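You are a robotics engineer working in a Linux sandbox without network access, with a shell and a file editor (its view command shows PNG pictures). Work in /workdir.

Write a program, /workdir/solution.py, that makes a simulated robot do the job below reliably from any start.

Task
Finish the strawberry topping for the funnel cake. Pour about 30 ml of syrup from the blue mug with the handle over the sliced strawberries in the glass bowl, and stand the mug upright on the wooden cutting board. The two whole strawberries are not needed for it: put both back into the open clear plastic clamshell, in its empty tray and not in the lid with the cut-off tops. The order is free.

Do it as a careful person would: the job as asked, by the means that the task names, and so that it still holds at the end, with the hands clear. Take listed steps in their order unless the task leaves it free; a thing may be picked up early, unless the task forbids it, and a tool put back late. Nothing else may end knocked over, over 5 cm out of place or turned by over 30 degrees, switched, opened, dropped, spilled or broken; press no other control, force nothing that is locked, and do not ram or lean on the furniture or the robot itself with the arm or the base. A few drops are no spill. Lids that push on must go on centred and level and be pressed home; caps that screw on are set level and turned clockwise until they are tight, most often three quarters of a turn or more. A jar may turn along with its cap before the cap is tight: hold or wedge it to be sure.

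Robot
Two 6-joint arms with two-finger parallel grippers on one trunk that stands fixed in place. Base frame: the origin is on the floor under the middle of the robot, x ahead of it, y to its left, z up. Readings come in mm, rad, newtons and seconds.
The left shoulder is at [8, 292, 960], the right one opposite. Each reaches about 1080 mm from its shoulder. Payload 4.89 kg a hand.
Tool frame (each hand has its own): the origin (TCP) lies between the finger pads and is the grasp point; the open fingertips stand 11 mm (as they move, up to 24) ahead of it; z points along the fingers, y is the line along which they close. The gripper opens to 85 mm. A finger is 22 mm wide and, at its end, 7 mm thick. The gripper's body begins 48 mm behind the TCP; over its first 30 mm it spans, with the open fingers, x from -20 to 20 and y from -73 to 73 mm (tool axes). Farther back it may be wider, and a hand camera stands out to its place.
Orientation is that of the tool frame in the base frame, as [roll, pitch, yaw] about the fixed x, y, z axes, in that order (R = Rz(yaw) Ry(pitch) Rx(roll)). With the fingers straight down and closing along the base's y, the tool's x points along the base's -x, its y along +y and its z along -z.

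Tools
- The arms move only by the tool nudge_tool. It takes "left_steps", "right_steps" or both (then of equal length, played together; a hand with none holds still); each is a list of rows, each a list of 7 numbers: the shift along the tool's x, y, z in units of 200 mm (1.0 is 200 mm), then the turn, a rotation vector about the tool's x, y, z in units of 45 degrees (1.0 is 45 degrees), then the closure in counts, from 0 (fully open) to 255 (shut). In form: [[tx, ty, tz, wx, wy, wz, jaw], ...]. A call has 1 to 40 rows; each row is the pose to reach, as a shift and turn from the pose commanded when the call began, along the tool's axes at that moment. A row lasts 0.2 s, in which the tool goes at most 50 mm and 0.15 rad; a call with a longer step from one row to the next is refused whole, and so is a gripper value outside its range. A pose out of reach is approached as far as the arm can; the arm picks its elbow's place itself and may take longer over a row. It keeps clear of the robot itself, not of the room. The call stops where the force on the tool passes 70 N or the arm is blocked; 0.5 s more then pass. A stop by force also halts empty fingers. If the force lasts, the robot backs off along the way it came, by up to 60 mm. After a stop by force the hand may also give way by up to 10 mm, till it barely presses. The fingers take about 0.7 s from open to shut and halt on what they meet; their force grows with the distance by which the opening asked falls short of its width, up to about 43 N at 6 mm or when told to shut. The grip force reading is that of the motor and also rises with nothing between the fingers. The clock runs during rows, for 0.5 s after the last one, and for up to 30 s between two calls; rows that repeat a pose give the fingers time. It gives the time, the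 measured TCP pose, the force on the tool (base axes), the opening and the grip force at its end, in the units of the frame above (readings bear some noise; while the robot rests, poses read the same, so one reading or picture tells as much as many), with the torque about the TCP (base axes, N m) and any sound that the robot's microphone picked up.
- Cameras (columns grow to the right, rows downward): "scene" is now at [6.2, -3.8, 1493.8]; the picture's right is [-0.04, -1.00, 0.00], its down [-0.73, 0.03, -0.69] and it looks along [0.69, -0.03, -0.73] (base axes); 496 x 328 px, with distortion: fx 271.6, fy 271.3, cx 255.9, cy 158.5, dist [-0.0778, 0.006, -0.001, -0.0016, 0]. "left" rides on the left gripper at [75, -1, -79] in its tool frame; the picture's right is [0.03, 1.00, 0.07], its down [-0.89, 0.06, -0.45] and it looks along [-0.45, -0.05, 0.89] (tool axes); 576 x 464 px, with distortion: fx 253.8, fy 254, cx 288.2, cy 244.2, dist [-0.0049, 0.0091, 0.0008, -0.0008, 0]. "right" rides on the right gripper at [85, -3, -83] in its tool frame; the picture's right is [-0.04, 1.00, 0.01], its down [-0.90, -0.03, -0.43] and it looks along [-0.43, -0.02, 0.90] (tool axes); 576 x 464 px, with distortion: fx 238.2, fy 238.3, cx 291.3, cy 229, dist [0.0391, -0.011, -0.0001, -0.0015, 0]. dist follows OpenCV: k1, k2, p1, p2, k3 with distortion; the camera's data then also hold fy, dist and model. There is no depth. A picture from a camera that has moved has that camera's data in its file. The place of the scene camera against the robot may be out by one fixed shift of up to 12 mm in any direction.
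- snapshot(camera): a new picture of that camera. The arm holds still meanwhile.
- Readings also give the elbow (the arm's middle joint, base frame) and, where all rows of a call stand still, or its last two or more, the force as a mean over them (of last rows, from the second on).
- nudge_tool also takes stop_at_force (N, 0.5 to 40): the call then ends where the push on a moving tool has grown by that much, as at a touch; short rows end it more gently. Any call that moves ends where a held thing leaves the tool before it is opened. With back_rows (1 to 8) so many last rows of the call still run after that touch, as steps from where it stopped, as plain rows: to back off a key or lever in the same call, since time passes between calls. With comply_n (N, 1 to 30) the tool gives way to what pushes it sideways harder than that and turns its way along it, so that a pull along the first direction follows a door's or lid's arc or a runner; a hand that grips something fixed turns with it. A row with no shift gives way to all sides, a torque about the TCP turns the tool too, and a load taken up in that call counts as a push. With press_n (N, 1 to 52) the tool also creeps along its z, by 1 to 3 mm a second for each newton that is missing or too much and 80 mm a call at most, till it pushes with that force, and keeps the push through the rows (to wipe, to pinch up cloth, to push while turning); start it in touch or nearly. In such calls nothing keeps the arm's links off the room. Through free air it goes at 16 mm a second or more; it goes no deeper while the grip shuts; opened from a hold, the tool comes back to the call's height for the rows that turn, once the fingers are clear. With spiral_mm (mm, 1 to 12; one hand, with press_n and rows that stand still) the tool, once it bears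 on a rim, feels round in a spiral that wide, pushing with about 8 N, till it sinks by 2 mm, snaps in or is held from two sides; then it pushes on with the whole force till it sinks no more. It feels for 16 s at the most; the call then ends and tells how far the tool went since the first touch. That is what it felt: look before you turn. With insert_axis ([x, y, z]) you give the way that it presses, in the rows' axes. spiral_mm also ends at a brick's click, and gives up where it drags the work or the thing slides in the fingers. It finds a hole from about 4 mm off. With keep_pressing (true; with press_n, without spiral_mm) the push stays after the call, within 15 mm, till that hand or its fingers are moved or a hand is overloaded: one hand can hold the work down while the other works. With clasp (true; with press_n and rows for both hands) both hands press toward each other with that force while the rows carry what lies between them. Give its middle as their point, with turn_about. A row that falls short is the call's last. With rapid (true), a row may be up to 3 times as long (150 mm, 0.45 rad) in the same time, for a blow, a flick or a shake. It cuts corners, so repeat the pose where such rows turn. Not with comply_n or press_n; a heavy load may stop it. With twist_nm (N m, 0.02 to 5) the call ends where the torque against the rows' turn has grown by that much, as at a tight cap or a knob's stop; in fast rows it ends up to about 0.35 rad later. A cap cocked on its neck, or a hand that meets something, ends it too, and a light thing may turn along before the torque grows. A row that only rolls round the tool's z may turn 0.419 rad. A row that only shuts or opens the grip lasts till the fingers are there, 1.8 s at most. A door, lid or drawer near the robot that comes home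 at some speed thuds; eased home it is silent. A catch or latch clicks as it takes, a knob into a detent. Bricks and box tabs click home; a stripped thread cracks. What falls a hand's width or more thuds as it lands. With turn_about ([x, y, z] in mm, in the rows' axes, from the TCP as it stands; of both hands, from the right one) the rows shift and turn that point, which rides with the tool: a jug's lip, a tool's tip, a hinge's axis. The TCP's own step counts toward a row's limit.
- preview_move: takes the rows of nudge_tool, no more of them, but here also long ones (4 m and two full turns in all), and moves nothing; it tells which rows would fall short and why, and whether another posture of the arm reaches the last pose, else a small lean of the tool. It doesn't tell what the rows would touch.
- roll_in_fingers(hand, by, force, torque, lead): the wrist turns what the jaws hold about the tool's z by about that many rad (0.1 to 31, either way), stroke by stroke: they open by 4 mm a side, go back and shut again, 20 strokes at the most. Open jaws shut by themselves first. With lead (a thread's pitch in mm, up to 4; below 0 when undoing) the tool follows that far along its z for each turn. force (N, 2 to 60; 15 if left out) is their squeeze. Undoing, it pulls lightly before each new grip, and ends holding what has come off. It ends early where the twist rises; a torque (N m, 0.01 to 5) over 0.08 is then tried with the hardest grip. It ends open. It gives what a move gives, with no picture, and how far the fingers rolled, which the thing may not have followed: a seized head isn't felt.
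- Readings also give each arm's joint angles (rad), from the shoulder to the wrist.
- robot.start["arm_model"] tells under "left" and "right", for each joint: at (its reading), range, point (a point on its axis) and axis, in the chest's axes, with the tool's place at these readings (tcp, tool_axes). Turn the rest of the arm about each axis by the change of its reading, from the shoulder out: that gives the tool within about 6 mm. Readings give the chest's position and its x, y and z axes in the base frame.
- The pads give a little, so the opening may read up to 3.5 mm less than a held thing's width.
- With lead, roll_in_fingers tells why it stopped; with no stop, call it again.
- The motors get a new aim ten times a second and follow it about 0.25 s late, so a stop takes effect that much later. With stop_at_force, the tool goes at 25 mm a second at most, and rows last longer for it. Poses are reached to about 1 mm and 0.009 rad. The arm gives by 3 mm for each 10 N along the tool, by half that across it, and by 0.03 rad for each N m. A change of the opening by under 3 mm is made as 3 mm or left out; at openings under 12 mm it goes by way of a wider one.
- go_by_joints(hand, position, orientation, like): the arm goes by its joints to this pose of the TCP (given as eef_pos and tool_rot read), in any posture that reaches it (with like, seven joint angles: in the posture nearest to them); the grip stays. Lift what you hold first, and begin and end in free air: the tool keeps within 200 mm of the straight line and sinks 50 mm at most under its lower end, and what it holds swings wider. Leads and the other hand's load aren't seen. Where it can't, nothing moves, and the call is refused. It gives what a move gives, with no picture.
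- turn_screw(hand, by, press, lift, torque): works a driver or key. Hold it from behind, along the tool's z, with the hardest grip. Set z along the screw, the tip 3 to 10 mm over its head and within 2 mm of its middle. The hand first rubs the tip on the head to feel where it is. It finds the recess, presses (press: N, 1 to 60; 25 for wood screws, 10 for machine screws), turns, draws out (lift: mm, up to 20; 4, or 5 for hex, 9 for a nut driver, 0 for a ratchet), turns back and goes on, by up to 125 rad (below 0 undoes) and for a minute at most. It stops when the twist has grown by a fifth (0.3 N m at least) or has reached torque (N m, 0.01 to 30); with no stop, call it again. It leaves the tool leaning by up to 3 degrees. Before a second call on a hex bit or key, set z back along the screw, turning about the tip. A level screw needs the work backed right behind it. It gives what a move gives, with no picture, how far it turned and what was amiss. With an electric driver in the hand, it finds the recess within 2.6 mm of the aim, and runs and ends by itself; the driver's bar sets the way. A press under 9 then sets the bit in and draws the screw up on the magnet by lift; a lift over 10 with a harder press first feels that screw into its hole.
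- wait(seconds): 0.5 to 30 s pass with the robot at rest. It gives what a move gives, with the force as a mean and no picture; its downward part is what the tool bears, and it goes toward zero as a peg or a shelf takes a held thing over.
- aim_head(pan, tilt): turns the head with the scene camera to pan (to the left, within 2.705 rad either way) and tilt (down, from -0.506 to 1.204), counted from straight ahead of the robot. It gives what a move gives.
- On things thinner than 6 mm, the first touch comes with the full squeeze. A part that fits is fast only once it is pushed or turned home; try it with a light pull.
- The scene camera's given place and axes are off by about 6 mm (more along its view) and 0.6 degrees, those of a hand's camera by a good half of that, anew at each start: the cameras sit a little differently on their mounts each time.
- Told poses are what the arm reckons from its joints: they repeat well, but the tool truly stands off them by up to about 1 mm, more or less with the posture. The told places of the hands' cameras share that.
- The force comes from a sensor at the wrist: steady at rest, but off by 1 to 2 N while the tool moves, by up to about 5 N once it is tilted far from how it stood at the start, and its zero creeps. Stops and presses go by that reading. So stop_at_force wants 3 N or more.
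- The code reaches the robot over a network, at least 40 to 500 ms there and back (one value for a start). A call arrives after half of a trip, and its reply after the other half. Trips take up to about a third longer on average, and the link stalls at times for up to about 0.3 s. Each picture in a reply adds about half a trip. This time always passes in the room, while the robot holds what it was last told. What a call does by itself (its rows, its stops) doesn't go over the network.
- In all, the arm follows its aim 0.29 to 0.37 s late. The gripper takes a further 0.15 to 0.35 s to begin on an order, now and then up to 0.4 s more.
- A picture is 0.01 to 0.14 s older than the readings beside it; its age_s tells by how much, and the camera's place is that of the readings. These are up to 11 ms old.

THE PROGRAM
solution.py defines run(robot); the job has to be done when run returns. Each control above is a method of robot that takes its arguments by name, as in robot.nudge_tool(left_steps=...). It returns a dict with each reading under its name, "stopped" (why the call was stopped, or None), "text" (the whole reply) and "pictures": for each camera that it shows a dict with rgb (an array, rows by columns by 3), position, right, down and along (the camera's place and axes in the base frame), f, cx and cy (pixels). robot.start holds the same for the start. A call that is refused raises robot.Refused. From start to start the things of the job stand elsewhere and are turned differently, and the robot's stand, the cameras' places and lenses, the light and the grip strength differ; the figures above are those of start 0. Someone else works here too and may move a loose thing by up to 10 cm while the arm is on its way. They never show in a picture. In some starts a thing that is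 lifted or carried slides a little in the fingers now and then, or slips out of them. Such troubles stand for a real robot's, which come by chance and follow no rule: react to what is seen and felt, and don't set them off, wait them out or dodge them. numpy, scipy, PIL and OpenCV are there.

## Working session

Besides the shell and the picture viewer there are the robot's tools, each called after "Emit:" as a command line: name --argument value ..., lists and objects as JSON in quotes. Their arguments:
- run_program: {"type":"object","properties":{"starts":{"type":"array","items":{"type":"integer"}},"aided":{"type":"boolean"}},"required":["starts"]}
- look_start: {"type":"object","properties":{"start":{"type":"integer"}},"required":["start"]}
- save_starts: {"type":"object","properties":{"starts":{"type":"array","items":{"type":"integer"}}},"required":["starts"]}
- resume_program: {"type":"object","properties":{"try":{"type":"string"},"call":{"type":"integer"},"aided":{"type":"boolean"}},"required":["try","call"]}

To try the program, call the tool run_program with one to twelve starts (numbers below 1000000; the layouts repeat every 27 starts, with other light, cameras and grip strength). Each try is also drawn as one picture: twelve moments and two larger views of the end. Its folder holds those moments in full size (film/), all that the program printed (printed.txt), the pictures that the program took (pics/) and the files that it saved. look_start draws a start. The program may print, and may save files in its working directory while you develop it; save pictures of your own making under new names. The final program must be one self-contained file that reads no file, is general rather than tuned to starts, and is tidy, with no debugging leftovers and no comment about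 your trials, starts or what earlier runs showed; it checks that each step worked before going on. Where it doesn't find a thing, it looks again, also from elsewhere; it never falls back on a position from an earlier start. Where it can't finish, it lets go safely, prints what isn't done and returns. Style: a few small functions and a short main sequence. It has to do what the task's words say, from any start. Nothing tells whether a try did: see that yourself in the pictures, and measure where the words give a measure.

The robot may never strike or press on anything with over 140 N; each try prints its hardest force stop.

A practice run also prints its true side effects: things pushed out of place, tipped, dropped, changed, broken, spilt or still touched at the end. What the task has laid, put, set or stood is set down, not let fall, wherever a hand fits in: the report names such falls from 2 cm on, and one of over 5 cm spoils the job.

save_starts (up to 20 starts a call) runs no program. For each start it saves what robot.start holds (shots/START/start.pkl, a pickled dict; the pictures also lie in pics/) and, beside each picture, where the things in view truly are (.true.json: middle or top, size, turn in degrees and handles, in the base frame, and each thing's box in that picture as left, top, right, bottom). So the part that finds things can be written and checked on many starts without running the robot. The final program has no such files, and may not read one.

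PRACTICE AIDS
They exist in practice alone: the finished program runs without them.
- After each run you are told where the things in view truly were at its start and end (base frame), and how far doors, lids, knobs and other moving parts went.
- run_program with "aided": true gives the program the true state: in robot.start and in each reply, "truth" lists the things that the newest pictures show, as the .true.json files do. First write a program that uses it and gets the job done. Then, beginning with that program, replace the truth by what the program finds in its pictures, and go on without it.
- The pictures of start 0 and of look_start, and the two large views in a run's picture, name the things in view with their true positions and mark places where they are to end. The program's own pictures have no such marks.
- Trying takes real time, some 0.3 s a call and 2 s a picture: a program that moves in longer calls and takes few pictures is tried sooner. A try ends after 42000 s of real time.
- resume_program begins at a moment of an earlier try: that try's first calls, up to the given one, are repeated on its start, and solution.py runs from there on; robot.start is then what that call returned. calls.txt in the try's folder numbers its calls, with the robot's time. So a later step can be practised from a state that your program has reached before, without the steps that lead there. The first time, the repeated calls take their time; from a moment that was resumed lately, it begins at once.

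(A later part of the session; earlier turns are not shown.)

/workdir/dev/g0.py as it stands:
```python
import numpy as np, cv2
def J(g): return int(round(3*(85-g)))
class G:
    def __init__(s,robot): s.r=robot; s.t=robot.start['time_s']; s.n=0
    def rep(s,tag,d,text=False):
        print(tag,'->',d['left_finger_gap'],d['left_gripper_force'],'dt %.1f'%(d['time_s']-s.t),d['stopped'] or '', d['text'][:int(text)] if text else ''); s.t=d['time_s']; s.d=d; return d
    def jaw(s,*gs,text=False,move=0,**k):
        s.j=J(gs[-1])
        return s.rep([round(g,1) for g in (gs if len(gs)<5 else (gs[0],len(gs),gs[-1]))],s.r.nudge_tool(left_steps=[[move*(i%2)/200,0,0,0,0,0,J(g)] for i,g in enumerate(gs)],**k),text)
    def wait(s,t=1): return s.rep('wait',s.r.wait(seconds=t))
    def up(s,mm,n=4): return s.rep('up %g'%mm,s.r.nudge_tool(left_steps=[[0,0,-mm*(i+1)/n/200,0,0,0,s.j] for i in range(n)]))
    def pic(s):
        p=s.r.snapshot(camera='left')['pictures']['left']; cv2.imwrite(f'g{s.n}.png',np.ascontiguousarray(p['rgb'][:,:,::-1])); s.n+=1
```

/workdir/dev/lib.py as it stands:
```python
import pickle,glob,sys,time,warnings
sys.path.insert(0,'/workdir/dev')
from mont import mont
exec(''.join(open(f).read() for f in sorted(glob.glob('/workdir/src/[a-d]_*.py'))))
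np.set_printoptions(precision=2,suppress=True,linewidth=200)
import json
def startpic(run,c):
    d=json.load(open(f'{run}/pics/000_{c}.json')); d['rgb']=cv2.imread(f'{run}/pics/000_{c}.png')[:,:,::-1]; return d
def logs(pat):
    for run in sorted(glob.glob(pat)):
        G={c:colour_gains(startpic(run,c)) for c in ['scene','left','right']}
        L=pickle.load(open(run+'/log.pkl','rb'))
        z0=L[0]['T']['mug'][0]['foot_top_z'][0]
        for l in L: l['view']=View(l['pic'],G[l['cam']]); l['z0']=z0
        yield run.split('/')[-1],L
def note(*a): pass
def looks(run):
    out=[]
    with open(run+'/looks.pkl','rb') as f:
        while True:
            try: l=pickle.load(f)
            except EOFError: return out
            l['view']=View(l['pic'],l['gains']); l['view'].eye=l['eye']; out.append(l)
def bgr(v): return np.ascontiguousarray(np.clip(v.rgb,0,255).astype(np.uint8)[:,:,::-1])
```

```bash
cd /workdir; cat dev/t16.py; python3 dev/t16.py 'runs/019*' | cut -c1-420
```

```text
import glob,re,sys
for r in sorted(glob.glob(sys.argv[1])):
    o=[];on=False
    for l in open(r+'/notes.txt'):
        if l.startswith('berry'): o.append('\n   '+l.strip()[6:56]+' |'); on=True
        if l.startswith('TROUBLE'): o.append(l.strip()[8:36])
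        if l.startswith('left jaw') and o:
            c=l.split('[')[1].split(']')[0].split(); g,f=l.split(']')[1].split()[:2]
            if float(c[-1])<38: o.append(f'{float(c[-1]):.1f}:{g}/{f}')
        if l.startswith('left at') and o:
            g,f=map(float,l.split(']')[2].split()[:2])
            if g<33.5: o.append(f'({g}/{f})'+('L' if 'left the' in l else ''))
    print(r,*o)
runs/019_start114 
   [569.8 -40.8 922.4] 28.75 39.9 179.34 slant 2.43 - | 37.0:37.2/0.1 34.0:34.4/0.0 31.0:31.1/0.0 28.0:28.8/1.9 (28.8/2.1) (28.8/1.9) (28.8/1.4) (28.8/1.3) (28.8/1.8) (28.8/1.3) 
   [670.2 218.7 922.4] 29.2 31.98 69.13 slant 1.63 -4 | 37.0:36.7/0.1 34.0:33.9/0.2 31.0:30.8/0.0 28.0:28.0/0.2 25.0:26.0/1.5 (26.0/1.8) (26.0/1.3) (26.0/2.1) (26.0/1.7) (26.0/2.0) (26.0/1.4)
runs/019_start116 
   [587.   -9.1 922.5] 27.57 38.22 174.47 slant 2.53  | 37.0:37.2/0.1 34.0:33.9/0.1 31.0:31.2/0.0 28.0:38.1/0.3 25.0:24.9/0.2 22.0:24.0/4.2 (23.7/4.3) (23.7/4.7) (23.7/4.7) (23.7/4.1) (23.7/5.0) (24.0/4.8) 
   [725.  138.9 922.5] 26.91 31.55 -143.29 slant 2.08 | 37.0:36.9/0.1 34.0:33.9/0.2 31.0:30.9/0.1 28.0:27.9/0.0 25.0:26.1/2.3 (26.1/1.8) (26.1/1.7) (26.1/2.6) (26.1/2.2) (26.1/2.1) (26.1/2.2)
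runs/019_start122 
   [490.8 204.7 920.6] 26.68 30.9 138.87 slant 0.28 - | 34.0:34.1/0.1 31.0:30.8/0.0 28.0:27.9/0.0 25.0:26.0/1.5 (26.0/1.3) (26.0/1.1) (26.0/1.6) (26.0/1.9) (26.0/1.9) (26.0/2.4) 
   [458.9   3.4 920.6] 27.31 37.8 179.74 slant 2.33 - | 34.0:34.1/0.0 31.0:30.8/0.0 28.0:28.8/1.1 (28.8/1.4) (28.8/1.1) (28.8/2.0) (28.8/2.1) (28.8/1.6) (28.8/1.6)
runs/019_start123 
   [467.4 100.2 925.3] 26.0 30.37 79.79 slant 1.08 -4 | 34.0:34.0/0.0 31.0:31.2/0.1 28.0:28.0/0.1 25.0:26.5/2.6 (26.5/2.9) (26.5/3.1) (26.5/2.3) (26.5/2.1) (26.5/2.3) (26.5/2.3) 
   [533.3 -74.1 925.3] 25.96 35.32 177.66 slant 2.38  | 31.0:30.8/0.0 28.0:28.8/1.6 (28.8/0.6) (28.8/1.4) (28.8/2.0) (28.8/1.6) (28.8/0.8) (28.8/2.0)
runs/019_start124 
   [596.   19.6 915.2] 28.45 38.19 -175.39 slant 2.43 | 37.0:37.1/0.0 34.0:33.9/0.0 31.0:31.3/0.0 28.0:28.1/4.3 (28.1/4.0) (28.1/4.4) (28.1/4.2) (28.1/5.0) (28.1/4.3) (28.1/4.2) 
   [786.  234.9 915.2] 26.54 32.03 175.24 slant 2.98  | 37.0:37.1/0.0 34.0:33.9/0.1 31.0:31.3/0.0 28.0:28.1/0.0 25.0:24.9/4.5 (24.9/4.8) (24.9/4.9) (24.9/4.9) (24.9/4.5) (24.9/4.0) (24.9/4.8)
runs/019_start137 
   [522.4  49.  914.2] 27.98 31.79 -175.27 slant 2.38 | 37.0:37.2/0.0 34.0:34.3/0.0 31.0:31.2/0.0 28.0:28.4/0.1 25.0:34.8/0.0 22.0:24.9/6.9 (24.9/6.7) (24.9/6.5) (24.9/6.0) (24.9/6.3) (24.9/5.7) (24.9/6.2) 
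   [517.9 -56.7 914.2] 28.23 39.98 169.15 slant 2.53  | 37.0:37.2/0.1 34.0:34.3/0.1 31.0:31.2/0.0 28.0:27.9/0.1 25.0:26.8/3.6 (26.8/3.6) (26.8/4.5) (26.8/4.0) (26.8/4.2) (26.8/3.7) (26.8/3.9)
runs/019_start138 
   [491.3  21.8 920.2] 28.32 38.74 170.06 slant 2.58  | 37.0:37.5/0.0 34.0:34.5/0.1 31.0:31.2/0.0 28.0:28.0/0.0 25.0:26.5/2.7 (26.5/2.5) (26.5/2.4) (26.5/1.9) (26.5/2.4) (26.5/2.2) (26.5/2.2) 
   [573.8 362.1 920.2] 26.49 31.58 -175.95 slant 2.98 | 37.0:37.2/0.0 34.0:34.5/0.1 31.0:31.2/0.0 28.0:28.5/0.1 25.0:25.2/0.1 22.0:22.5/0.0 the fingers missed the straw 36.5:36.5/0.0 
   [536.1 380.7 920.2] 28.48 36.66 -156.32 slant 2.63 | 37.0:37.5/0.1 34.0:34.5/0.1 31.0:31.2/0.1 28.0:30.5/0.5 27.0:28.0/0.1 25.0:26.0/1.4 (26.0/2.5) (26.0/1.7) (26.0/1.7) (26.0/1.9) (26.0/1.8) (26.0/1.7)
runs/019_start61 
   [576.4  28.  909.9] 28.24 37.3 179.78 slant 2.48 - | 34.0:34.0/0.0 31.0:30.8/0.1 28.0:28.9/1.3 (28.9/1.5) (28.9/1.6) (28.9/1.5) (28.9/1.2) (28.9/1.9) (28.9/1.7) 
   [716.1 206.1 909.9] 26.47 31.88 -156.31 slant 2.43 | 34.0:34.0/0.1 31.0:30.8/0.1 28.0:28.1/0.1 25.0:25.9/1.1 (25.9/1.4) (25.9/1.4) (25.9/1.1) (25.9/1.7) (25.9/0.9) (25.9/2.0)
runs/019_start64 
   [609.   70.6 926.7] 27.26 36.68 -176.49 slant 2.53 | 34.0:34.4/0.0 31.0:31.6/0.1 28.0:28.8/1.6 (28.8/1.8) (28.8/1.6) (28.8/1.2) (28.8/2.0) (28.8/1.8) (28.8/1.7) 
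   [512.5 329.8 926.7] 26.93 31.19 109.62 slant 1.03  | 37.0:37.2/0.0 34.0:34.4/0.1 31.0:31.2/0.0 28.0:28.4/0.0 25.0:25.6/0.1 22.0:22.4/0.0 the fingers missed the straw 36.4:36.4/0.2 
   [517.1 305.8 926.7] 24.18 35.64 103.94 slant 1.08  | 31.0:31.6/0.2 28.0:27.6/0.0 25.0:24.4/0.1 22.0:22.8/2.3 (22.8/1.9) (22.8/2.0) (22.8/1.6) (22.8/2.1) (22.8/1.5) (22.8/2.1)
runs/019_start66 
   [442.1 -29.8 919.2] 27.28 31.11 81.42 slant 0.83 - | 37.0:37.3/0.1 34.0:34.0/0.0 31.0:31.1/0.0 28.0:28.1/0.0 25.0:24.8/5.6 (24.8/5.4) (24.8/5.7) (24.8/5.8) (24.8/5.9) (24.8/5.0) (24.8/5.3) 
   [592.2 -40.6 919.2] 27.36 39.44 172.27 slant 2.58  | 37.0:36.7/0.0 34.0:34.0/0.0 31.0:30.8/0.0 28.0:28.8/2.3 (28.8/1.5) (28.8/2.2) (28.8/1.9) (28.8/2.1) (28.8/1.1) (28.8/2.2)
runs/019_start67 
   [486.8 241.5 923.6] 26.69 32.09 -178.94 slant 2.73 | 34.0:34.0/0.0 31.0:31.2/0.1 28.0:28.0/0.1 25.0:26.0/2.0 (26.0/1.8) (26.0/1.4) (25.6/1.3) (25.6/0.9) (25.6/1.6) (25.6/1.1) 
   [541.6 -26.  923.6] 28.35 38.42 -176.09 slant 2.33 | 37.0:36.8/0.0 34.0:34.0/0.0 31.0:30.8/0.0 28.0:28.8/2.0 (28.8/1.5) (28.8/1.7) (28.8/1.4) (28.8/1.0) (28.8/1.7) (28.8/1.7)
runs/019_start82 
   [569.1  35.1 909.6] 27.46 38.8 178.44 slant 2.53 - | 34.0:33.9/0.1 31.0:31.1/0.1 28.0:28.0/4.6 (28.0/4.6) (28.0/4.4) (28.0/5.0) (28.0/5.0) (28.0/4.1) (28.0/4.5) 
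   [409.6 225.8 909.6] 26.91 31.15 -160.18 slant 2.28 | 34.0:33.9/0.0 31.0:31.1/0.0 28.0:28.0/0.0 25.0:25.5/0.1 22.0:22.4/0.0 the fingers missed the straw 36.4:36.4/0.0 no further strawberry is in  no further strawberry is in  no further strawberry is in  no further strawberry is in  no further strawberry is in  no further strawberry is in  no further strawberry is in  no further strawberry is in  no further strawber
```

```bash
cd /workdir; for r in 82 64 138 116 137; do echo == $r; grep -n -A14 "^berry" runs/019_start$r/notes.txt | grep -v "LOOK" | sed -e 's/\[ *[-0-9. ]\{28,\}\]//' | cut -c1-170 | head -48; done
```

```text
== 82
36:berry [569.1  35.1 909.6] 27.46 38.8 178.44 slant 2.53 -46.34 @58s/6min
37-left at [ 573.4   35.4 1007.3] err [0.7 0.5 0.7] 85.1 0.0 [0.394, 0.506, 0.0, 1.232, 1.456, 1.471, 0.34] [-0.4, 1.2, 1.1] None @63s/7min
38-left jaw [52] 52.4 0.1 @65s/8min
39-left at [572.2  34.8 976.5] err [-0.5 -0.1 -0.1] 52.4 0.1 [0.393, 0.518, 0.0, 1.293, 1.531, 1.463, 0.337] [1.0, -0.1, 1.1] None @67s/8min
41-left at [572.2  35.1 920. ] err [ 0.   0.3 -0.6] 52.4 0.0 [0.393, 0.559, 0.0, 1.381, 1.658, 1.463, 0.337] [0.1, 0.8, -0.1] None @72s/9min
42-left jaw [52 52 49 46 43 40 37 34] 33.9 0.1 @75s/9min
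43-left jaw [31] 31.1 0.1 @77s/10min
44-left jaw [28] 28.0 4.6 @79s/10min
45-left at [571.9  35.2 932.2] err [-0.3  0.  -0.2] 28.0 4.6 [0.393, 0.548, 0.0, 1.365, 1.632, 1.463, 0.337] [1.0, 0.8, -0.7] None @80s/10min
46-left at [ 572.7   35.  1006.6] err [0.  0.1 0. ] 28.0 4.4 [0.393, 0.506, 0.0, 1.234, 1.456, 1.466, 0.347] [0.5, 1.3, 0.1] None @82s/11min
47-left at [ 510.2  351.3 1028.9] err [ 0.3 -0.7 -0.1] 28.0 5.0 [-0.316, -0.346, 0.0, 2.405, 2.599, 1.271, 2.684] [-0.1, -0.7, 0.1] None @89s/12min
49-tray score 14.79 7.82 @89s/12min
50-tray [687.2 272.9 891.6] 116.0 [] @89s/12min
--
89:berry [409.6 225.8 909.6] 26.91 31.15 -160.18 slant 2.28 -46.84 @134s/19min
90-left at [ 413.5  226.9 1006.9] err [ 0.5 -0.1  0.3] 85.1 0.0 [0.082, -0.084, 0.0, 1.962, 1.599, 1.45, 0.428] [1.1, 1.4, 0.2] None @139s/20min
91-left jaw [52] 52.4 0.0 @141s/20min
92-left at [413.2 226.8 976.6] err [ 0.2 -0.2  0. ] 52.4 0.0 [0.079, -0.063, 0.0, 2.025, 1.688, 1.443, 0.414] [0.4, 0.5, 1.4] None @142s/21min
94-left at [413.1 226.7 921. ] err [-0.1 -0.1  0.4] 52.4 0.1 [0.08, 0.005, 0.0, 2.117, 1.85, 1.443, 0.415] [0.7, 0.7, 0.3] None @148s/22min
95-left jaw [52 52 49 46 43 40 37 34] 33.9 0.0 @151s/22min
96-left jaw [31] 31.1 0.0 @153s/22min
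97-left jaw [28] 28.0 0.0 @154s/23min
98-left jaw [25] 25.5 0.1 @156s/23min
99-left jaw [22] 22.4 0.0 @158s/23min
100-TROUBLE the fingers missed the strawberry @158s/23min
101-left jaw [36.4] 36.4 0.0 @162s/24min
102-left at [ 413.1  226.7 1079.5] err [-0.3 -0.1 -0.5] 36.4 0.1 [0.08, -0.127, 0.0, 1.81, 1.41, 1.443, 0.415] [0.2, 2.2, -0.4] None @165s/24min
103-left jaw [85] 84.8 0.1 @167s/25min
== 64
33:berry [609.   70.6 926.7] 27.26 36.68 -176.49 slant 2.53 -45.87 @45s/5min
34-left at [ 613.3   71.4 1023.2] err [ 0.8  0.6 -0.5] 85.2 0.0 [0.316, 0.534, 0.0, 1.148, 1.398, 1.463, 0.344] [0.7, -0.4, 1.0] None @50s/5min
35-left jaw [52] 52.4 0.0 @51s/6min
36-left at [612.5  71.  993.8] err [-0.   0.2  0.1] 52.4 0.0 [0.318, 0.539, 0.0, 1.216, 1.478, 1.466, 0.347] [0.7, -1.0, 0.6] None @52s/6min
38-left at [612.6  70.6 937.9] err [ 0.1 -0.4  0.2] 52.4 0.1 [0.318, 0.574, 0.0, 1.309, 1.606, 1.466, 0.347] [0.8, -0.1, 1.0] None @57s/7min
39-left jaw [52 52 49 46 43 40 37 34] 34.4 0.0 @60s/7min
40-left jaw [31] 31.6 0.1 @61s/7min
41-left jaw [28] 28.8 1.6 @63s/8min
42-left at [612.2  70.5 950.1] err [-0.5 -0.1  0. ] 28.8 1.8 [0.318, 0.564, 0.0, 1.293, 1.58, 1.466, 0.349] [0.5, -0.5, -0.5] None @64s/8min
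43-left at [ 613.    71.2 1024.1] err [0.5 0.4 0.4] 28.8 1.6 [0.316, 0.531, 0.0, 1.152, 1.401, 1.464, 0.346] [0.8, -0.5, 0.2] None @66s/8min
44-left at [ 919.5  363.2 1041.6] err [ 0.4 -0.5  1.2] 28.8 1.2 [-0.138, 0.639, 0.0, 1.236, 2.466, 1.407, 2.899] [-1.1, 0.4, -1.9] None @72s/9min
46-tray score 12.49 6.14 @72s/9min
47-tray [1093.8  401.3  908.7] -116.0 [] @72s/9min
--
86:berry [512.5 329.8 926.7] 26.93 31.19 109.62 slant 1.03 -49.77 @105s/15min
87-left at [ 511.7  332.9 1024.7] err [ 0.4 -0.3  1. ] 85.2 0.0 [-0.272, -0.154, 0.0, 2.054, 1.927, 1.274, 1.646] [-1.0, -0.7, -1.4] None @107s/15min
88-left jaw [52] 52.0 0.1 @108s/15min
89-left at [511.2 333.  993.3] err [-0.1 -0.2 -0.4] 52.0 0.0 [-0.271, -0.12, 0.0, 2.108, 2.005, 1.274, 1.646] [-0.6, -1.1, -0.5] None @110s/15min
91-left at [511.  332.9 937.7] err [-0.2 -0.1  0. ] 52.0 0.1 [-0.271, -0.044, 0.0, 2.203, 2.175, 1.274, 1.646] [-0.6, -1.0, -1.2] None @115s/16min
92-left jaw [52 52 49 46 43 40 37] 37.2 0.0 @117s/17min
93-left jaw [34] 34.4 0.1 @119s/17min
94-left jaw [31] 31.2 0.0 @121s/17min
95-left jaw [28] 28.4 0.0 @122s/17min
96-left jaw [25] 25.6 0.1 @124s/18min
97-left jaw [22] 22.4 0.0 @126s/18min
98-TROUBLE the fingers missed the strawberry @126s/18min
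99-left jaw [36.4] 36.4 0.2 @128s/18min
100-left at [ 510.9  333.3 1080. ] err [0.  0.3 0. ] 36.4 0.0 [-0.271, -0.187, 0.0, 1.932, 1.763, 1.274, 1.646] [-0.4, -1.4, -1.3] None @131s/19min
--
111:berry [517.1 305.8 926.7] 24.18 35.64 103.94 slant 1.08 -49.6 @146s/21min
112-left at [ 516.2  309.5 1023.5] err [-0.1  0.3 -0.2] 85.2 0.1 [-0.215, -0.12, 0.0, 2.025, 1.916, 1.272, 1.599] [-0.6, -0.4, 0.5] None @148s/22min
113-left jaw [52] 52.4 0.0 @149s/22min
114-left at [516.3 308.4 993.7] err [ 0.  -0.8  0. ] 52.4 0.1 [-0.211, -0.087, 0.0, 2.075, 1.995, 1.272, 1.611] [-0.2, -0.5, -0.3] None @151s/22min
116-left at [516.4 308.6 938.2] err [0.1 0.2 0.5] 52.4 0.1 [-0.211, -0.014, 0.0, 2.168, 2.161, 1.272, 1.611] [-1.1, -0.7, -1.2] None @155s/23min
117-left jaw [52 52 49 46 43 40 37 34 31] 31.6 0.2 @158s/23min
118-left jaw [28] 27.6 0.0 @160s/23min
119-left jaw [25] 24.4 0.1 @162s/24min
120-left jaw [22] 22.8 2.3 @163s/24min
121-left at [516.  308.6 949.9] err [-0.3  0.  -0.3] 22.8 1.9 [-0.211, -0.033, 0.0, 2.15, 2.126, 1.274, 1.611] [-0.8, -0.7, -1.6] None @165s/24min
122-left at [ 516.1  309.8 1023.9] err [-0.2  0.6  0.2] 22.8 2.0 [-0.215, -0.122, 0.0, 2.025, 1.918, 1.272, 1.6] [0.2, -1.0, -1.7] None @167s/25min
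123-left at [ 919.4  364.1 1039.4] err [ 0.5  0.4 -1. ] 22.8 1.6 [-0.14, 0.641, 0.0, 1.236, 2.463, 1.4, 2.904] [-0.6, 0.2, -1.8] None @170s/25min
125-tray score 13.46 6.09 @170s/25min
== 138
33:berry [491.3  21.8 920.2] 28.32 38.74 170.06 slant 2.58 -46.14 @49s/6min
34-left at [ 494.5   21.3 1016.2] err [-0.3  0.2 -1. ] 85.2 0.0 [0.476, 0.38, 0.0, 1.393, 1.485, 1.485, 0.284] [-0.4, 1.1, 0.2] None @54s/7min
35-left jaw [52] 52.5 0.0 @56s/7min
36-left at [494.8  21.1 987.3] err [-0.  -0.   0.1] 52.5 0.2 [0.478, 0.398, 0.0, 1.443, 1.552, 1.487, 0.276] [0.3, 0.8, 0.2] None @57s/7min
38-left at [494.9  21.3 931.3] err [0.1 0.2 0.1] 52.5 0.1 [0.478, 0.442, 0.0, 1.531, 1.682, 1.487, 0.278] [-0.2, 1.1, 0.6] None @62s/8min
39-left jaw [52 52 49 46 43 40 37] 37.5 0.0 @65s/9min
40-left jaw [34] 34.5 0.1 @66s/9min
41-left jaw [31] 31.2 0.0 @67s/9min
42-left jaw [28] 28.0 0.0 @69s/9min
43-left jaw [25] 26.5 2.7 @70s/10min
44-left at [494.8  21.2 944.2] err [-0.2 -0.2  0.4] 26.5 2.5 [0.478, 0.431, 0.0, 1.513, 1.655, 1.487, 0.278] [-0.6, 0.4, -0.4] None @72s/10min
45-left at [ 495.1   21.2 1016.5] err [ 0.3  0.1 -0.7] 26.5 2.4 [0.478, 0.382, 0.0, 1.389, 1.482, 1.489, 0.276] [-0.9, 0.6, -0.5] None @74s/10min
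46-left at [ 990.1  296.  1033.9] err [-1.7  2.3 -0.7] 26.5 1.9 [-0.051, 0.85, 0.0, 0.883, 2.327, 1.417, 2.93] [1.2, -0.4, -1.5] None @80s/11min
--
90:berry [573.8 362.1 920.2] 26.49 31.58 -175.95 slant 2.98 -44.68 @119s/18min
91-left at [ 577.5  362.5 1017.5] err [0.1 0.2 0.3] 85.2 0.0 [-0.134, 0.239, 0.0, 1.576, 1.515, 1.6, -0.082] [-0.8, 1.1, 0.1] None @125s/19min
92-left jaw [52] 52.5 0.1 @126s/19min
93-left at [577.9 362.3 986.7] err [ 0.5  0.  -0.5] 52.5 0.0 [-0.136, 0.26, 0.0, 1.63, 1.59, 1.599, -0.077] [-0.8, 1.5, 0.2] None @128s/19min
95-left at [577.9 362.5 931.3] err [0.  0.2 0.1] 52.5 0.0 [-0.136, 0.311, 0.0, 1.717, 1.726, 1.599, -0.077] [-0.8, 1.0, 0.8] None @133s/20min
96-left jaw [52 52 49 46 43 40 37] 37.2 0.0 @135s/21min
97-left jaw [34] 34.5 0.1 @137s/21min
98-left jaw [31] 31.2 0.0 @139s/21min
99-left jaw [28] 28.5 0.1 @141s/22min
100-left jaw [25] 25.2 0.1 @143s/22min
101-left jaw [22] 22.5 0.0 @144s/22min
102-TROUBLE the fingers missed the strawberry @144s/22min
103-left jaw [36.5] 36.5 0.0 @146s/23min
104-left at [ 577.6  362.4 1079.9] err [-0.4 -0.1 -0.1] 36.5 0.1 [-0.136, 0.215, 0.0, 1.445, 1.36, 1.599, -0.077] [-0.5, 1.1, -0.8] None @149s/23min
--
117:berry [536.1 380.7 920.2] 28.48 36.66 -156.32 slant 2.63 -45.71 @170s/27min
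118-left at [ 539.1  382.4 1017.1] err [-0.3  0.3 -0.1] 85.2 0.2 [-0.236, 0.126, 0.0, 1.716, 1.548, 1.511, 0.185] [-0.2, 0.4, -0.2] None @175s/28min
119-left jaw [52] 52.5 0.0 @176s/28min
120-left at [539.3 381.8 987.3] err [-0.1 -0.3  0.1] 52.5 0.0 [-0.234, 0.148, 0.0, 1.768, 1.623, 1.511, 0.187] [-0.9, 0.8, 0.7] None @178s/28min
122-left at [539.5 381.3 931.5] err [ 0.2 -0.5  0.3] 52.5 0.0 [-0.234, 0.202, 0.0, 1.859, 1.768, 1.511, 0.187] [-0.7, 1.2, 0.5] None @183s/29min
123-left jaw [52 52 49 46 43 40 37] 37.5 0.1 @185s/29min
124-left jaw [34] 34.5 0.1 @187s/30min
125-left jaw [31] 31.2 0.1 @189s/30min
126-left jaw [28] 30.5 0.5 @191s/30min
127-left jaw [33 30 27] 28.0 0.1 @192s/31min
128-left jaw [25] 26.0 1.4 @193s/31min
129-left at [539.4 381.4 943.2] err [-0.2 -0.1  0.4] 26.0 2.5 [-0.234, 0.188, 0.0, 1.841, 1.738, 1.511, 0.187] [-0.2, 1.3, -0.2] None @195s/31min
130-left at [ 539.5  382.5 1017.2] err [0.1 0.4 0. ] 26.0 1.7 [-0.234, 0.129, 0.0, 1.709, 1.541, 1.515, 0.188] [-1.1, 1.0, -0.3] None @197s/31min
131-left at [ 990.8  292.6 1034.6] err [ 0.2 -2.   0. ] 26.0 1.7 [-0.047, 0.852, 0.0, 0.881, 2.328, 1.421, 2.925] [0.3, 0.9, -0.5] None @202s/32min
== 116
32:berry [587.   -9.1 922.5] 27.57 38.22 174.47 slant 2.53 -45.37 @51s/5min
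33-left at [ 590.5   -9.1 1020.1] err [-0.1  0.2  0.6] 85.2 0.0 [0.443, 0.609, 0.0, 1.037, 1.365, 1.463, 0.353] [-1.0, 0.7, 0.1] None @56s/6min
34-left jaw [52] 52.5 0.0 @58s/6min
35-left at [590.7  -8.9 989.1] err [ 0.1  0.4 -0.4] 52.5 0.0 [0.443, 0.618, 0.0, 1.101, 1.438, 1.463, 0.354] [-1.3, 0.6, 0.8] None @60s/7min
37-left at [590.8  -8.9 933.7] err [0.1 0.  0.2] 52.5 0.0 [0.443, 0.648, 0.0, 1.197, 1.564, 1.463, 0.354] [-0.9, 0.6, 0.3] None @65s/8min
38-left jaw [52 52 49 46 43 40 37] 37.2 0.1 @68s/8min
39-left jaw [34] 33.9 0.1 @70s/8min
40-left jaw [31] 31.2 0.0 @72s/9min
41-left jaw [28] 38.1 0.3 @74s/9min
42-left jaw [25] 24.9 0.2 @76s/9min
43-left jaw [22] 24.0 4.2 @78s/10min
44-left at [590.1  -8.6 945.6] err [-0.6  0.2 -0.3] 23.7 4.3 [0.443, 0.639, 0.0, 1.18, 1.539, 1.463, 0.354] [-0.9, 0.2, -0.1] None @80s/10min
45-left at [ 591.    -9.5 1019.1] err [ 0.4 -0.2 -0.4] 23.7 4.7 [0.443, 0.611, 0.0, 1.037, 1.367, 1.463, 0.356] [-0.8, 0.2, 0.1] None @82s/10min
46-left at [ 860.3  271.9 1045.9] err [-0.2  0.5  1.2] 23.7 4.7 [-0.033, 0.524, 0.0, 1.41, 2.524, 1.4, 2.894] [1.4, -0.6, 0.4] None @88s/11min
--
88:berry [725.  138.9 922.5] 26.91 31.55 -143.29 slant 2.08 -46.5 @136s/19min
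89-left at [ 727.3  141.2 1019.8] err [-0.5  0.1  0.3] 85.2 0.0 [0.136, 0.66, 0.0, 0.97, 1.415, 1.354, 0.778] [-0.8, 1.3, 0.1] None @141s/20min
90-left jaw [52] 52.5 0.0 @143s/20min
91-left at [728.  140.9 989.3] err [ 0.2 -0.2 -0.2] 52.5 0.3 [0.136, 0.667, 0.0, 1.038, 1.496, 1.358, 0.771] [-1.4, 1.1, 0.1] None @145s/21min
93-left at [728.  141.  933.6] err [0.  0.1 0.1] 52.5 0.1 [0.136, 0.695, 0.0, 1.134, 1.62, 1.356, 0.771] [-0.8, 1.4, 0.6] None @150s/22min
94-left jaw [52 52 49 46 43 40 37] 36.9 0.1 @153s/22min
95-left jaw [34] 33.9 0.2 @154s/22min
96-left jaw [31] 30.9 0.1 @156s/22min
97-left jaw [28] 27.9 0.0 @157s/23min
98-left jaw [25] 26.1 2.3 @158s/23min
99-left at [727.9 140.9 945.7] err [ 0.  -0.2  0.1] 26.1 1.8 [0.136, 0.688, 0.0, 1.115, 1.593, 1.358, 0.771] [-0.8, 1.1, -0.2] None @160s/23min
100-left at [ 727.9  141.1 1019.5] err [0.1 0.  0. ] 26.1 1.7 [0.136, 0.658, 0.0, 0.977, 1.424, 1.358, 0.771] [-0.9, 1.3, -0.6] None @162s/23min
101-left at [ 859.1  271.2 1045. ] err [-0.5  0.6  0.3] 26.1 2.6 [-0.033, 0.524, 0.0, 1.415, 2.527, 1.4, 2.892] [1.9, -0.4, 0.5] None @167s/24min
== 137
35:berry [522.4  49.  914.2] 27.98 31.79 -175.27 slant 2.38 -46.99 @49s/5min
36-left at [ 525.9   49.8 1011.2] err [0.  0.5 0. ] 85.1 0.1 [0.387, 0.377, 0.0, 1.415, 1.522, 1.435, 0.456] [0.2, 0.2, -0.6] None @53s/6min
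37-left jaw [52] 52.4 0.1 @55s/6min
38-left at [525.9  49.  981.6] err [ 0.  -0.3  0.4] 52.4 0.1 [0.389, 0.393, 0.0, 1.471, 1.6, 1.435, 0.456] [1.0, 0.1, 0.8] None @56s/7min
40-left at [526.   48.6 924.5] err [ 0.1 -0.4 -0.7] 52.4 0.0 [0.389, 0.44, 0.0, 1.557, 1.733, 1.435, 0.456] [0.3, -0.1, 0.7] None @61s/8min
41-left jaw [52 52 49 46 43 40 37] 37.2 0.0 @64s/8min
42-left jaw [34] 34.3 0.0 @66s/8min
43-left jaw [31] 31.2 0.0 @67s/9min
44-left jaw [28] 28.4 0.1 @68s/9min
45-left jaw [25] 34.8 0.0 @70s/9min
46-left jaw [22] 24.9 6.9 @72s/9min
47-left at [526.4  48.7 936.9] err [0.3 0.1 0. ] 24.9 6.7 [0.389, 0.429, 0.0, 1.539, 1.705, 1.435, 0.456] [0.4, 0.0, -0.1] None @73s/10min
48-left at [ 525.8   48.9 1011.1] err [-0.1 -0.4 -0.1] 24.9 6.5 [0.389, 0.377, 0.0, 1.414, 1.522, 1.435, 0.456] [0.4, -0.1, -0.5] None @75s/10min
49-left at [ 949.6  223.9 1034. ] err [-0.5  0.2  1.3] 24.9 6.0 [0.03, 0.77, 0.0, 1.033, 2.403, 1.422, 2.923] [-0.7, -0.9, -0.5] None @81s/11min
--
91:berry [517.9 -56.7 914.2] 28.23 39.98 169.15 slant 2.53 -46.59 @114s/17min
92-left at [ 521.9  -57.  1011.1] err [ 0.5  0.4 -0.1] 85.1 0.0 [0.559, 0.559, 0.0, 1.141, 1.424, 1.464, 0.353] [0.1, 0.4, 0.2] None @118s/17min
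93-left jaw [52] 52.4 0.0 @120s/18min
94-left at [521.6 -57.  981. ] err [ 0.2  0.4 -0.2] 52.4 0.1 [0.56, 0.574, 0.0, 1.194, 1.487, 1.47, 0.349] [0.2, 0.7, 0.3] None @121s/18min
96-left at [521.6 -57.  925.6] err [0.  0.  0.4] 52.4 0.0 [0.56, 0.609, 0.0, 1.283, 1.611, 1.47, 0.349] [0.2, 0.8, 0.6] None @126s/19min
97-left jaw [52 52 49 46 43 40 37] 37.2 0.1 @129s/19min
98-left jaw [34] 34.3 0.1 @130s/19min
99-left jaw [31] 31.2 0.0 @131s/20min
100-left jaw [28] 27.9 0.1 @133s/20min
101-left jaw [25] 26.8 3.6 @134s/20min
102-left at [521.3 -57.3 937.6] err [-0.2 -0.1 -0.2] 26.8 3.6 [0.56, 0.6, 0.0, 1.265, 1.585, 1.47, 0.351] [0.3, 0.2, -0.4] None @136s/20min
103-left at [ 521.8  -57.2 1011.2] err [0.4 0.2 0. ] 26.8 4.5 [0.56, 0.562, 0.0, 1.134, 1.415, 1.47, 0.351] [-0.6, 0.7, -0.5] None @137s/21min
104-left at [ 948.9  224.4 1031.8] err [-1.1  0.7 -0.9] 26.8 4.0 [0.026, 0.77, 0.0, 1.037, 2.402, 1.414, 2.925] [-0.4, -0.6, -1.1] None @144s/21min
```

```bash
cd /workdir && head -c 6000 runs/019_start64/calls.txt | cut -c1-200 | sed -n 1,110p; cat dev/lk.py
```

```text
1 3.1 s nudge_tool
2 3.1 s preview_move
3 8.0 s nudge_tool
4 8.1 s snapshot
5 10.1 s nudge_tool
6 10.2 s snapshot
7 13.4 s nudge_tool
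8 14.7 s nudge_tool
9 18.4 s nudge_tool
10 19.8 s nudge_tool
11 19.9 s preview_move
12 23.0 s nudge_tool
13 23.0 s snapshot
14 23.1 s preview_move
15 25.9 s nudge_tool
16 25.9 s snapshot
17 29.9 s nudge_tool
18 30.0 s preview_move
19 33.2 s nudge_tool
20 33.3 s snapshot
21 35.6 s nudge_tool
22 35.7 s snapshot
23 39.4 s preview_move
24 42.7 s nudge_tool
25 42.7 s snapshot
26 43.1 s preview_move
27 45.2 s nudge_tool
28 45.2 s snapshot
29 45.6 s preview_move
30 49.5 s nudge_tool
31 51.2 s nudge_tool
32 52.5 s nudge_tool
33 52.5 s snapshot
34 57.3 s nudge_tool
35 60.0 s nudge_tool
36 61.0 s nudge_tool
37 62.8 s nudge_tool
38 64.2 s nudge_tool
39 65.9 s nudge_tool
40 72.2 s nudge_tool
41 72.3 s snapshot
42 75.9 s preview_move
43 75.9 s preview_move
44 76.0 s preview_move
45 76.1 s preview_move
46 76.1 s preview_move
47 76.2 s preview_move
48 76.2 s preview_move
49 76.3 s preview_move
50 76.4 s preview_move
51 76.4 s preview_move
52 76.5 s preview_move
53 76.5 s preview_move
54 76.6 s preview_move
55 76.7 s preview_move
56 76.7 s preview_move
57 76.8 s preview_move
58 76.8 s preview_move
59 76.9 s preview_move
60 77.0 s preview_move
61 77.0 s preview_move
62 77.1 s preview_move
63 77.2 s preview_move
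64 77.2 s preview_move
65 77.3 s preview_move
66 77.3 s preview_move
67 77.4 s preview_move
68 77.5 s preview_move
69 77.5 s preview_move
70 77.6 s preview_move
71 77.6 s preview_move
72 77.7 s preview_move
73 77.8 s preview_move
74 77.8 s preview_move
75 77.9 s preview_move
76 78.0 s preview_move
77 78.0 s preview_move
78 78.1 s preview_move
79 78.1 s preview_move
80 78.2 s preview_move
81 78.2 s preview_move
82 78.3 s preview_move
83 78.4 s preview_move
84 78.4 s preview_move
85 78.5 s preview_move
86 78.5 s preview_move
87 78.6 s preview_move
88 78.7 s preview_move
89 78.7 s preview_move
90 78.8 s preview_move
91 80.9 s nudge_tool
92 80.9 s snapshot
93 83.0 s nudge_tool
94 87.1 s nudge_tool
95 88.6 s nudge_tool
96 90.1 s nudge_tool
97 91.8 s nudge_tool
98 93.4 s nudge_tool
99 94.9 s nudge_tool
100 95.0 s snapshot
101 98.6 s preview_move
102 101.8 s nudge_tool
103 101.9 s snapshot
104 102.3 s preview_move
105 104.6 s nudge_tool
106 104.6 s snapshot
107 105.1 s preview_move
108 106.6 s nudge_tool
109 108.2 s nudge_tool
110 109.7 s nudge_tool
from lib import *
# lk.py cols scale run:i,j,k ...
ims=[];names=[]
for a in sys.argv[3:]:
    r,k=a.split(':')
    for run in sorted(glob.glob('runs/'+r)):
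        L=looks(run)
        for i in (range(len(L)) if k=='all' else map(int,k.split(','))): ims.append(bgr(L[i]['view']));names.append(f'{run[5:]} {i}')
mont(ims,'dev/m.png',int(sys.argv[1]),float(sys.argv[2]),names)
```

```bash
cd /workdir && sed -n 28,42p runs/019_start116/calls.txt; for r in runs/01[45]_*; do echo $r $(grep -h "right jaw \[0\]" $r/notes.txt | head -1) $(grep -h "^right at" $r/notes.txt | awk -F']' '{print $3}' | awk '$1<82 && $2>5{print $1,$2}' | head -2); done; cat > dev/t30.py <<'E'
import glob,sys,re
# durations of the grip strokes
for r in sorted(glob.glob(sys.argv[1])):
    T=[float(l.split()[1]) for l in open(r+'/calls.txt') if 'nudge_tool' in l]
    A=[float(l.split()[1]) for l in open(r+'/calls.txt')]
    N=[l for l in open(r+'/notes.txt') if re.match(r'(left|right) (at|jaw)',l)]
    o=[]
    for t,l in zip(T,N):
        if l.startswith('left jaw'):
            c=l.split('[')[1].split(']')[0].split(); g,f=l.split(']')[1].split()[:2]
            if float(c[-1])<32: o.append(f'{float(c[-1]):.1f}:{g}/{f}/{t-max(a for a in A if a<t-0.3):.1f}s')
            elif float(c[-1])==85: o.append('|')
    print(r[5:],*o)
E
python3 dev/t30.py 'runs/019*'
```

```text
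28 51.3 s snapshot
29 52.1 s preview_move
30 56.2 s nudge_tool
31 58.2 s nudge_tool
32 59.9 s nudge_tool
33 60.2 s snapshot
34 65.4 s nudge_tool
35 68.1 s nudge_tool
36 70.0 s nudge_tool
37 71.9 s nudge_tool
38 73.8 s nudge_tool
39 76.2 s nudge_tool
40 77.9 s nudge_tool
41 79.6 s nudge_tool
42 81.5 s nudge_tool
runs/014_start54 78.9 44.2 78.9 44.0
runs/014_start59 79.0 29.5 79.0 29.5
runs/014_start61 78.0 28.0 78.0 28.7
runs/014_start63 78.8 33.4 78.8 33.6
runs/014_start64 79.2 22.0 79.2 21.9
runs/014_start65 78.7 43.2 78.7 43.4
runs/014_start66 79.2 43.6 79.2 43.8
runs/014_start67
runs/014_start68 78.8 24.3 78.8 24.0
runs/014_start82 79.2 43.6 79.2 43.1
runs/014_start83 78.9 24.7 78.9 25.1
runs/014_start85 78.8 28.0 78.8 27.8
runs/015_start111 right jaw [0] 78.8 35.2 @257s/48min 78.8 35.5 78.8 35.7
runs/015_start114 right jaw [0] 79.2 23.0 @286s/53min 79.2 22.6 79.2 22.6
runs/015_start116 right jaw [0] 79.2 35.1 @306s/56min 79.2 35.8 79.2 36.1
runs/015_start122 right jaw [0] 78.8 35.7 @268s/50min 78.8 35.4 78.8 35.5
runs/015_start123 right jaw [0] 79.2 27.3 @223s/39min 79.2 27.4 79.2 28.0
runs/015_start124 right jaw [0] 79.2 37.7 @213s/38min 79.2 38.1 79.2 38.1
runs/015_start54 right jaw [0] 78.3 44.7 @258s/48min 78.3 44.1 78.3 44.1
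runs/015_start61 right jaw [0] 77.5 28.9 @376s/71min 77.5 28.9 77.5 28.6
runs/015_start64 right jaw [0] 79.2 21.6 @278s/51min 79.2 21.9 79.2 21.5
runs/015_start66 right jaw [0] 79.2 43.2 @344s/64min 79.2 43.0 79.2 43.2
runs/015_start67 right jaw [0] 77.6 39.1 @301s/56min 77.6 38.5 77.6 39.4
runs/015_start82 right jaw [0] 79.2 43.5 @361s/66min 79.2 43.7 79.2 43.0
019_start114 31.0:31.1/0.0/1.2s 28.0:28.8/1.9/2.2s | 31.0:30.8/0.0/1.9s 28.0:28.0/0.2/1.9s 25.0:26.0/1.5/1.2s |
019_start116 31.0:31.2/0.0/1.9s 28.0:38.1/0.3/1.9s 25.0:24.9/0.2/2.4s 22.0:24.0/4.2/1.7s | 31.0:30.9/0.1/1.3s 28.0:27.9/0.0/1.4s 25.0:26.1/2.3/1.3s |
019_start122 31.0:30.8/0.0/1.9s 28.0:27.9/0.0/1.8s 25.0:26.0/1.5/1.2s | 31.0:30.8/0.0/1.8s 28.0:28.8/1.1/1.9s |
019_start123 31.0:31.2/0.1/1.9s 28.0:28.0/0.1/1.1s 25.0:26.5/2.6/1.2s | 31.0:30.8/0.0/3.0s 28.0:28.8/1.6/1.8s |
019_start124 31.0:31.3/0.0/1.1s 28.0:28.1/4.3/1.6s | 31.0:31.3/0.0/1.6s 28.0:28.1/0.0/1.7s 25.0:24.9/4.5/1.6s |
019_start137 31.0:31.2/0.0/1.2s 28.0:28.4/0.1/1.1s 25.0:34.8/0.0/1.9s 22.0:24.9/6.9/2.0s | 31.0:31.2/0.0/1.1s 28.0:27.9/0.1/1.9s 25.0:26.8/3.6/1.1s |
019_start138 31.0:31.2/0.0/1.2s 28.0:28.0/0.0/2.1s 25.0:26.5/2.7/1.1s | 31.0:31.2/0.0/1.9s 28.0:28.5/0.1/1.8s 25.0:25.2/0.1/1.9s 22.0:22.5/0.0/1.2s | 31.0:31.2/0.1/1.8s 28.0:30.5/0.5/1.8s 27.0:28.0/0.1/1.6s 25.0:26.0/1.4/1.2s |
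019_start61 31.0:30.8/0.1/2.2s 28.0:28.9/1.3/1.6s | 31.0:30.8/0.1/1.6s 28.0:28.1/0.1/2.2s 25.0:25.9/1.1/2.2s |
019_start64 31.0:31.6/0.1/1.0s 28.0:28.8/1.6/1.8s | 31.0:31.2/0.0/1.7s 28.0:28.4/0.0/1.7s 25.0:25.6/0.1/2.1s 22.0:22.4/0.0/1.1s | 31.0:31.6/0.2/2.9s 28.0:27.6/0.0/1.6s 25.0:24.4/0.1/1.8s 22.0:22.8/2.3/1.6s |
019_start66 31.0:31.1/0.0/1.3s 28.0:28.1/0.0/1.4s 25.0:24.8/5.6/1.4s | 31.0:30.8/0.0/2.1s 28.0:28.8/2.3/2.1s |
019_start67 31.0:31.2/0.1/1.0s 28.0:28.0/0.1/1.6s 25.0:26.0/2.0/1.6s | 31.0:30.8/0.0/1.6s 28.0:28.8/2.0/1.6s |
019_start82 31.0:31.1/0.1/1.9s 28.0:28.0/4.6/1.4s | 31.0:31.1/0.0/2.0s 28.0:28.0/0.0/1.9s 25.0:25.5/0.1/2.0s 22.0:22.4/0.0/2.0s | | | | | | | | | |
```

```bash
cd /workdir && cat dev/g0.py > solution.py && cat >> solution.py <<'E'
def poll(g,n):
    o=[]
    for _ in range(n):
        d=g.r.preview_move(left_steps=[[0,0,0,0,0,0,g.j]])
        if 'left_finger_gap' not in d: d=g.r.snapshot(camera='left')
        o.append('%.1f:%s/%s'%(d['time_s']-g.t,d['left_finger_gap'],d['left_gripper_force']))
    print('   poll',*o); g.t=d['time_s']
def both(g,x,dz):
    g.j=J(x)
    g.rep('both %.1f'%x,g.r.nudge_tool(left_steps=[[0,0,0,0,0,0,J(x)]],right_steps=[[0,0,dz/200,0,0,0,0]]))
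def run(robot):
    g=G(robot)
    g.jaw(49); poll(g,2)
    both(g,46,5); poll(g,5)
    both(g,43,-5); poll(g,5)
    g.jaw(40,37,34,31)
    both(g,28,5); poll(g,8)
    for x in (29,28.67,28.33,27.33,27,27.67,28,28,28,28):
        g.jaw(x+6,x+3); g.jaw(x); poll(g,3)
    g.pic()
E
```

```text
(no output)
```

Emit:
resume_program --try "019_start116" --call 34

```text
start 116: the program crashed; ended at 68 s after 3 calls; force stops 0; side effects: none; picture: runs/020_start116/film.png
truly, at the start (base frame, mm): mug middle [605.0, -447.0, 952.0], turned -27.0 degrees; glass bowl middle [868.0, -143.0, 948.0], turned -93.0 degrees; cutting board top [780.0, -168.0, 922.0], turned -93.0 degrees; strawberry middle [586.0, -13.0, 917.0], turned -93.0 degrees; strawberry clamshell middle [945.0, 225.0, 923.0], turned 10.0 degrees; strawberry middle [723.0, 133.0, 925.0], turned -145.0 degrees
truly, at the end (base frame, mm): mug middle [605.0, -447.0, 952.0], turned -27.0 degrees; glass bowl middle [868.0, -143.0, 948.0], turned -93.0 degrees; cutting board top [780.0, -168.0, 922.0], turned -93.0 degrees; strawberry middle [586.0, -13.0, 917.0], turned -93.0 degrees; strawberry clamshell middle [945.0, 225.0, 923.0], turned 10.0 degrees; strawberry middle [723.0, 133.0, 925.0], turned -145.0 degrees; strawberry slice middle [840.0, -122.0, 960.0], turned 154.0 degrees; strawberry slice middle [870.0, -115.0, 961.0], turned 107.0 degrees; cutting board middle [861.0, -147.0, 913.0], turned -93.0 degrees; strawberry slice middle [905.0, -134.0, 964.0], turned 83.0 degrees; left island cupboard door middle [499.0, 51.0, 515.0], turned to 0.0 degrees (shut 0.0, open 108.0)
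truly, parts that move: top utensil unit drawer slides from 0 (shut) to 475 (open) mm: 0 at the start, 0 to 0 on the way, 0 at the end; clamshell lid turns from 0 (shut) to 180 (open) degrees: 180 at the start, 180 to 180 on the way, 180 at the end; top cutlery unit drawer slides from 0 (shut) to 475 (open) mm: 0 at the start, 0 to 0 on the way, 0 at the end; left island cupboard door turns from 0 (shut) to 108 (open) degrees: 0 at the start, 0 to 0 on the way, 0 at the end
[49] -> 49.2 0.0 dt 1.7  
Traceback (most recent call last):
  File "solution.py", line 26, in run
    g.jaw(49); poll(g,2)
               ~~~~^^^^^
  File "solution.py", line 19, in poll
    o.append('%.1f:%s/%s'%(d['time_s']-g.t,d['left_finger_gap'],d['left_gripper_force']))
                           ~^^^^^^^^^^
KeyError: 'time_s'
```

```bash
cd /workdir && cat dev/g0.py > solution.py && cat >> solution.py <<'E'
def poll(g,n):
    o=[]
    for _ in range(n):
        d=g.r.wait(seconds=0.5)
        o.append('%.1f:%s/%s'%(d['time_s']-g.t,d['left_finger_gap'],d['left_gripper_force']))
    print('   poll',*o); g.t=d['time_s']
def both(g,x,dz):
    g.j=J(x)
    g.rep('both %.1f'%x,g.r.nudge_tool(left_steps=[[0,0,0,0,0,0,J(x)]],right_steps=[[0,0,dz/200,0,0,0,0]]))
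def run(robot):
    g=G(robot)
    print(list(robot.snapshot(camera='left')), list(robot.preview_move(left_steps=[[0]*7])))
    g.jaw(49)
    both(g,46,5); poll(g,1)
    g.jaw(43,40,37,34,31); g.pic()
    for x in (29,28.67,28.33,27.33,27,27.67):
        g.jaw(x+6,x+3); g.jaw(x); poll(g,1)
    for x in (28,28,28,28):
        g.jaw(x+3); both(g,x,5); poll(g,2)
    g.pic()
E
```

```text
(no output)
```

Emit:
resume_program --try "019_start116" --call 34

```text
start 116: the program ran to its end; ended at 130 s after 42 calls; force stops 0; side effects: berry broken; picture: runs/021_start116/film.png
truly, at the start (base frame, mm): mug middle [605.0, -447.0, 952.0], turned -27.0 degrees; glass bowl middle [868.0, -143.0, 948.0], turned -93.0 degrees; cutting board top [780.0, -168.0, 922.0], turned -93.0 degrees; strawberry middle [586.0, -13.0, 917.0], turned -93.0 degrees; strawberry clamshell middle [945.0, 225.0, 923.0], turned 10.0 degrees; strawberry middle [723.0, 133.0, 925.0], turned -145.0 degrees
truly, at the end (base frame, mm): mug middle [605.0, -447.0, 952.0], turned -27.0 degrees; glass bowl middle [868.0, -143.0, 948.0], turned -93.0 degrees; cutting board top [780.0, -168.0, 922.0], turned -93.0 degrees; strawberry middle [586.0, -10.0, 917.0], turned -98.0 degrees; strawberry clamshell middle [945.0, 225.0, 923.0], turned 10.0 degrees; strawberry middle [723.0, 133.0, 925.0], turned -145.0 degrees; strawberry slice middle [869.0, -114.0, 960.0], turned 107.0 degrees; cutting board middle [861.0, -147.0, 913.0], turned -93.0 degrees; left island cupboard door middle [499.0, 51.0, 515.0], turned to 0.0 degrees (shut 0.0, open 108.0)
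truly, parts that move: left island cupboard door turns from 0 (shut) to 108 (open) degrees: 0 at the start, 0 to 0 on the way, 0 at the end
['stopped', 'text', 'taken', 'pictures'] ['stopped', 'text', 'every row is in reach', 'pictures']
[49] -> 49.2 0.1 dt 2.5  
both 46.0 -> 46.5 0.1 dt 1.7  
   poll 1.3:46.5/0.0
[43, 5, 31] -> 30.9 0.0 dt 2.0  
[35, 32] -> 32.1 0.2 dt 2.8  
[29] -> 29.1 0.2 dt 1.7  
   poll 1.4:29.1/1.0
[34.7, 31.7] -> 32.1 0.0 dt 2.1  
[28.7] -> 29.1 0.4 dt 1.7  
   poll 1.3:29.1/0.8
[34.3, 31.3] -> 31.2 0.1 dt 2.3  
[28.3] -> 28.8 1.4 dt 1.7  
   poll 1.4:28.8/0.9
[33.3, 30.3] -> 30.3 0.1 dt 2.3  
[27.3] -> 28.8 1.4 dt 1.7  
   poll 1.3:28.8/2.6
[33, 30] -> 30.0 0.0 dt 2.3  
[27] -> 28.5 2.6 dt 1.8  
   poll 1.3:28.5/2.5
[33.7, 30.7] -> 30.9 0.1 dt 2.3  
[27.7] -> 37.5 0.1 dt 1.7  
   poll 1.3:28.5/2.2
[31] -> 30.9 0.1 dt 1.7  
both 28.0 -> 28.8 1.4 dt 1.7  
   poll 1.4:28.8/1.6 2.7:28.8/1.7
[31] -> 31.2 0.1 dt 1.7  
both 28.0 -> 27.9 3.6 dt 1.7  
   poll 1.4:27.9/3.8 2.7:27.9/3.9
[31] -> 31.2 0.1 dt 1.7  
both 28.0 -> 30.0 0.1 dt 1.7  
   poll 1.3:27.9/0.0 2.6:27.9/0.0
[31] -> 31.2 0.1 dt 1.7  
both 28.0 -> 27.9 0.1 dt 1.7  
   poll 1.4:27.9/0.0 2.7:27.9/0.1
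```

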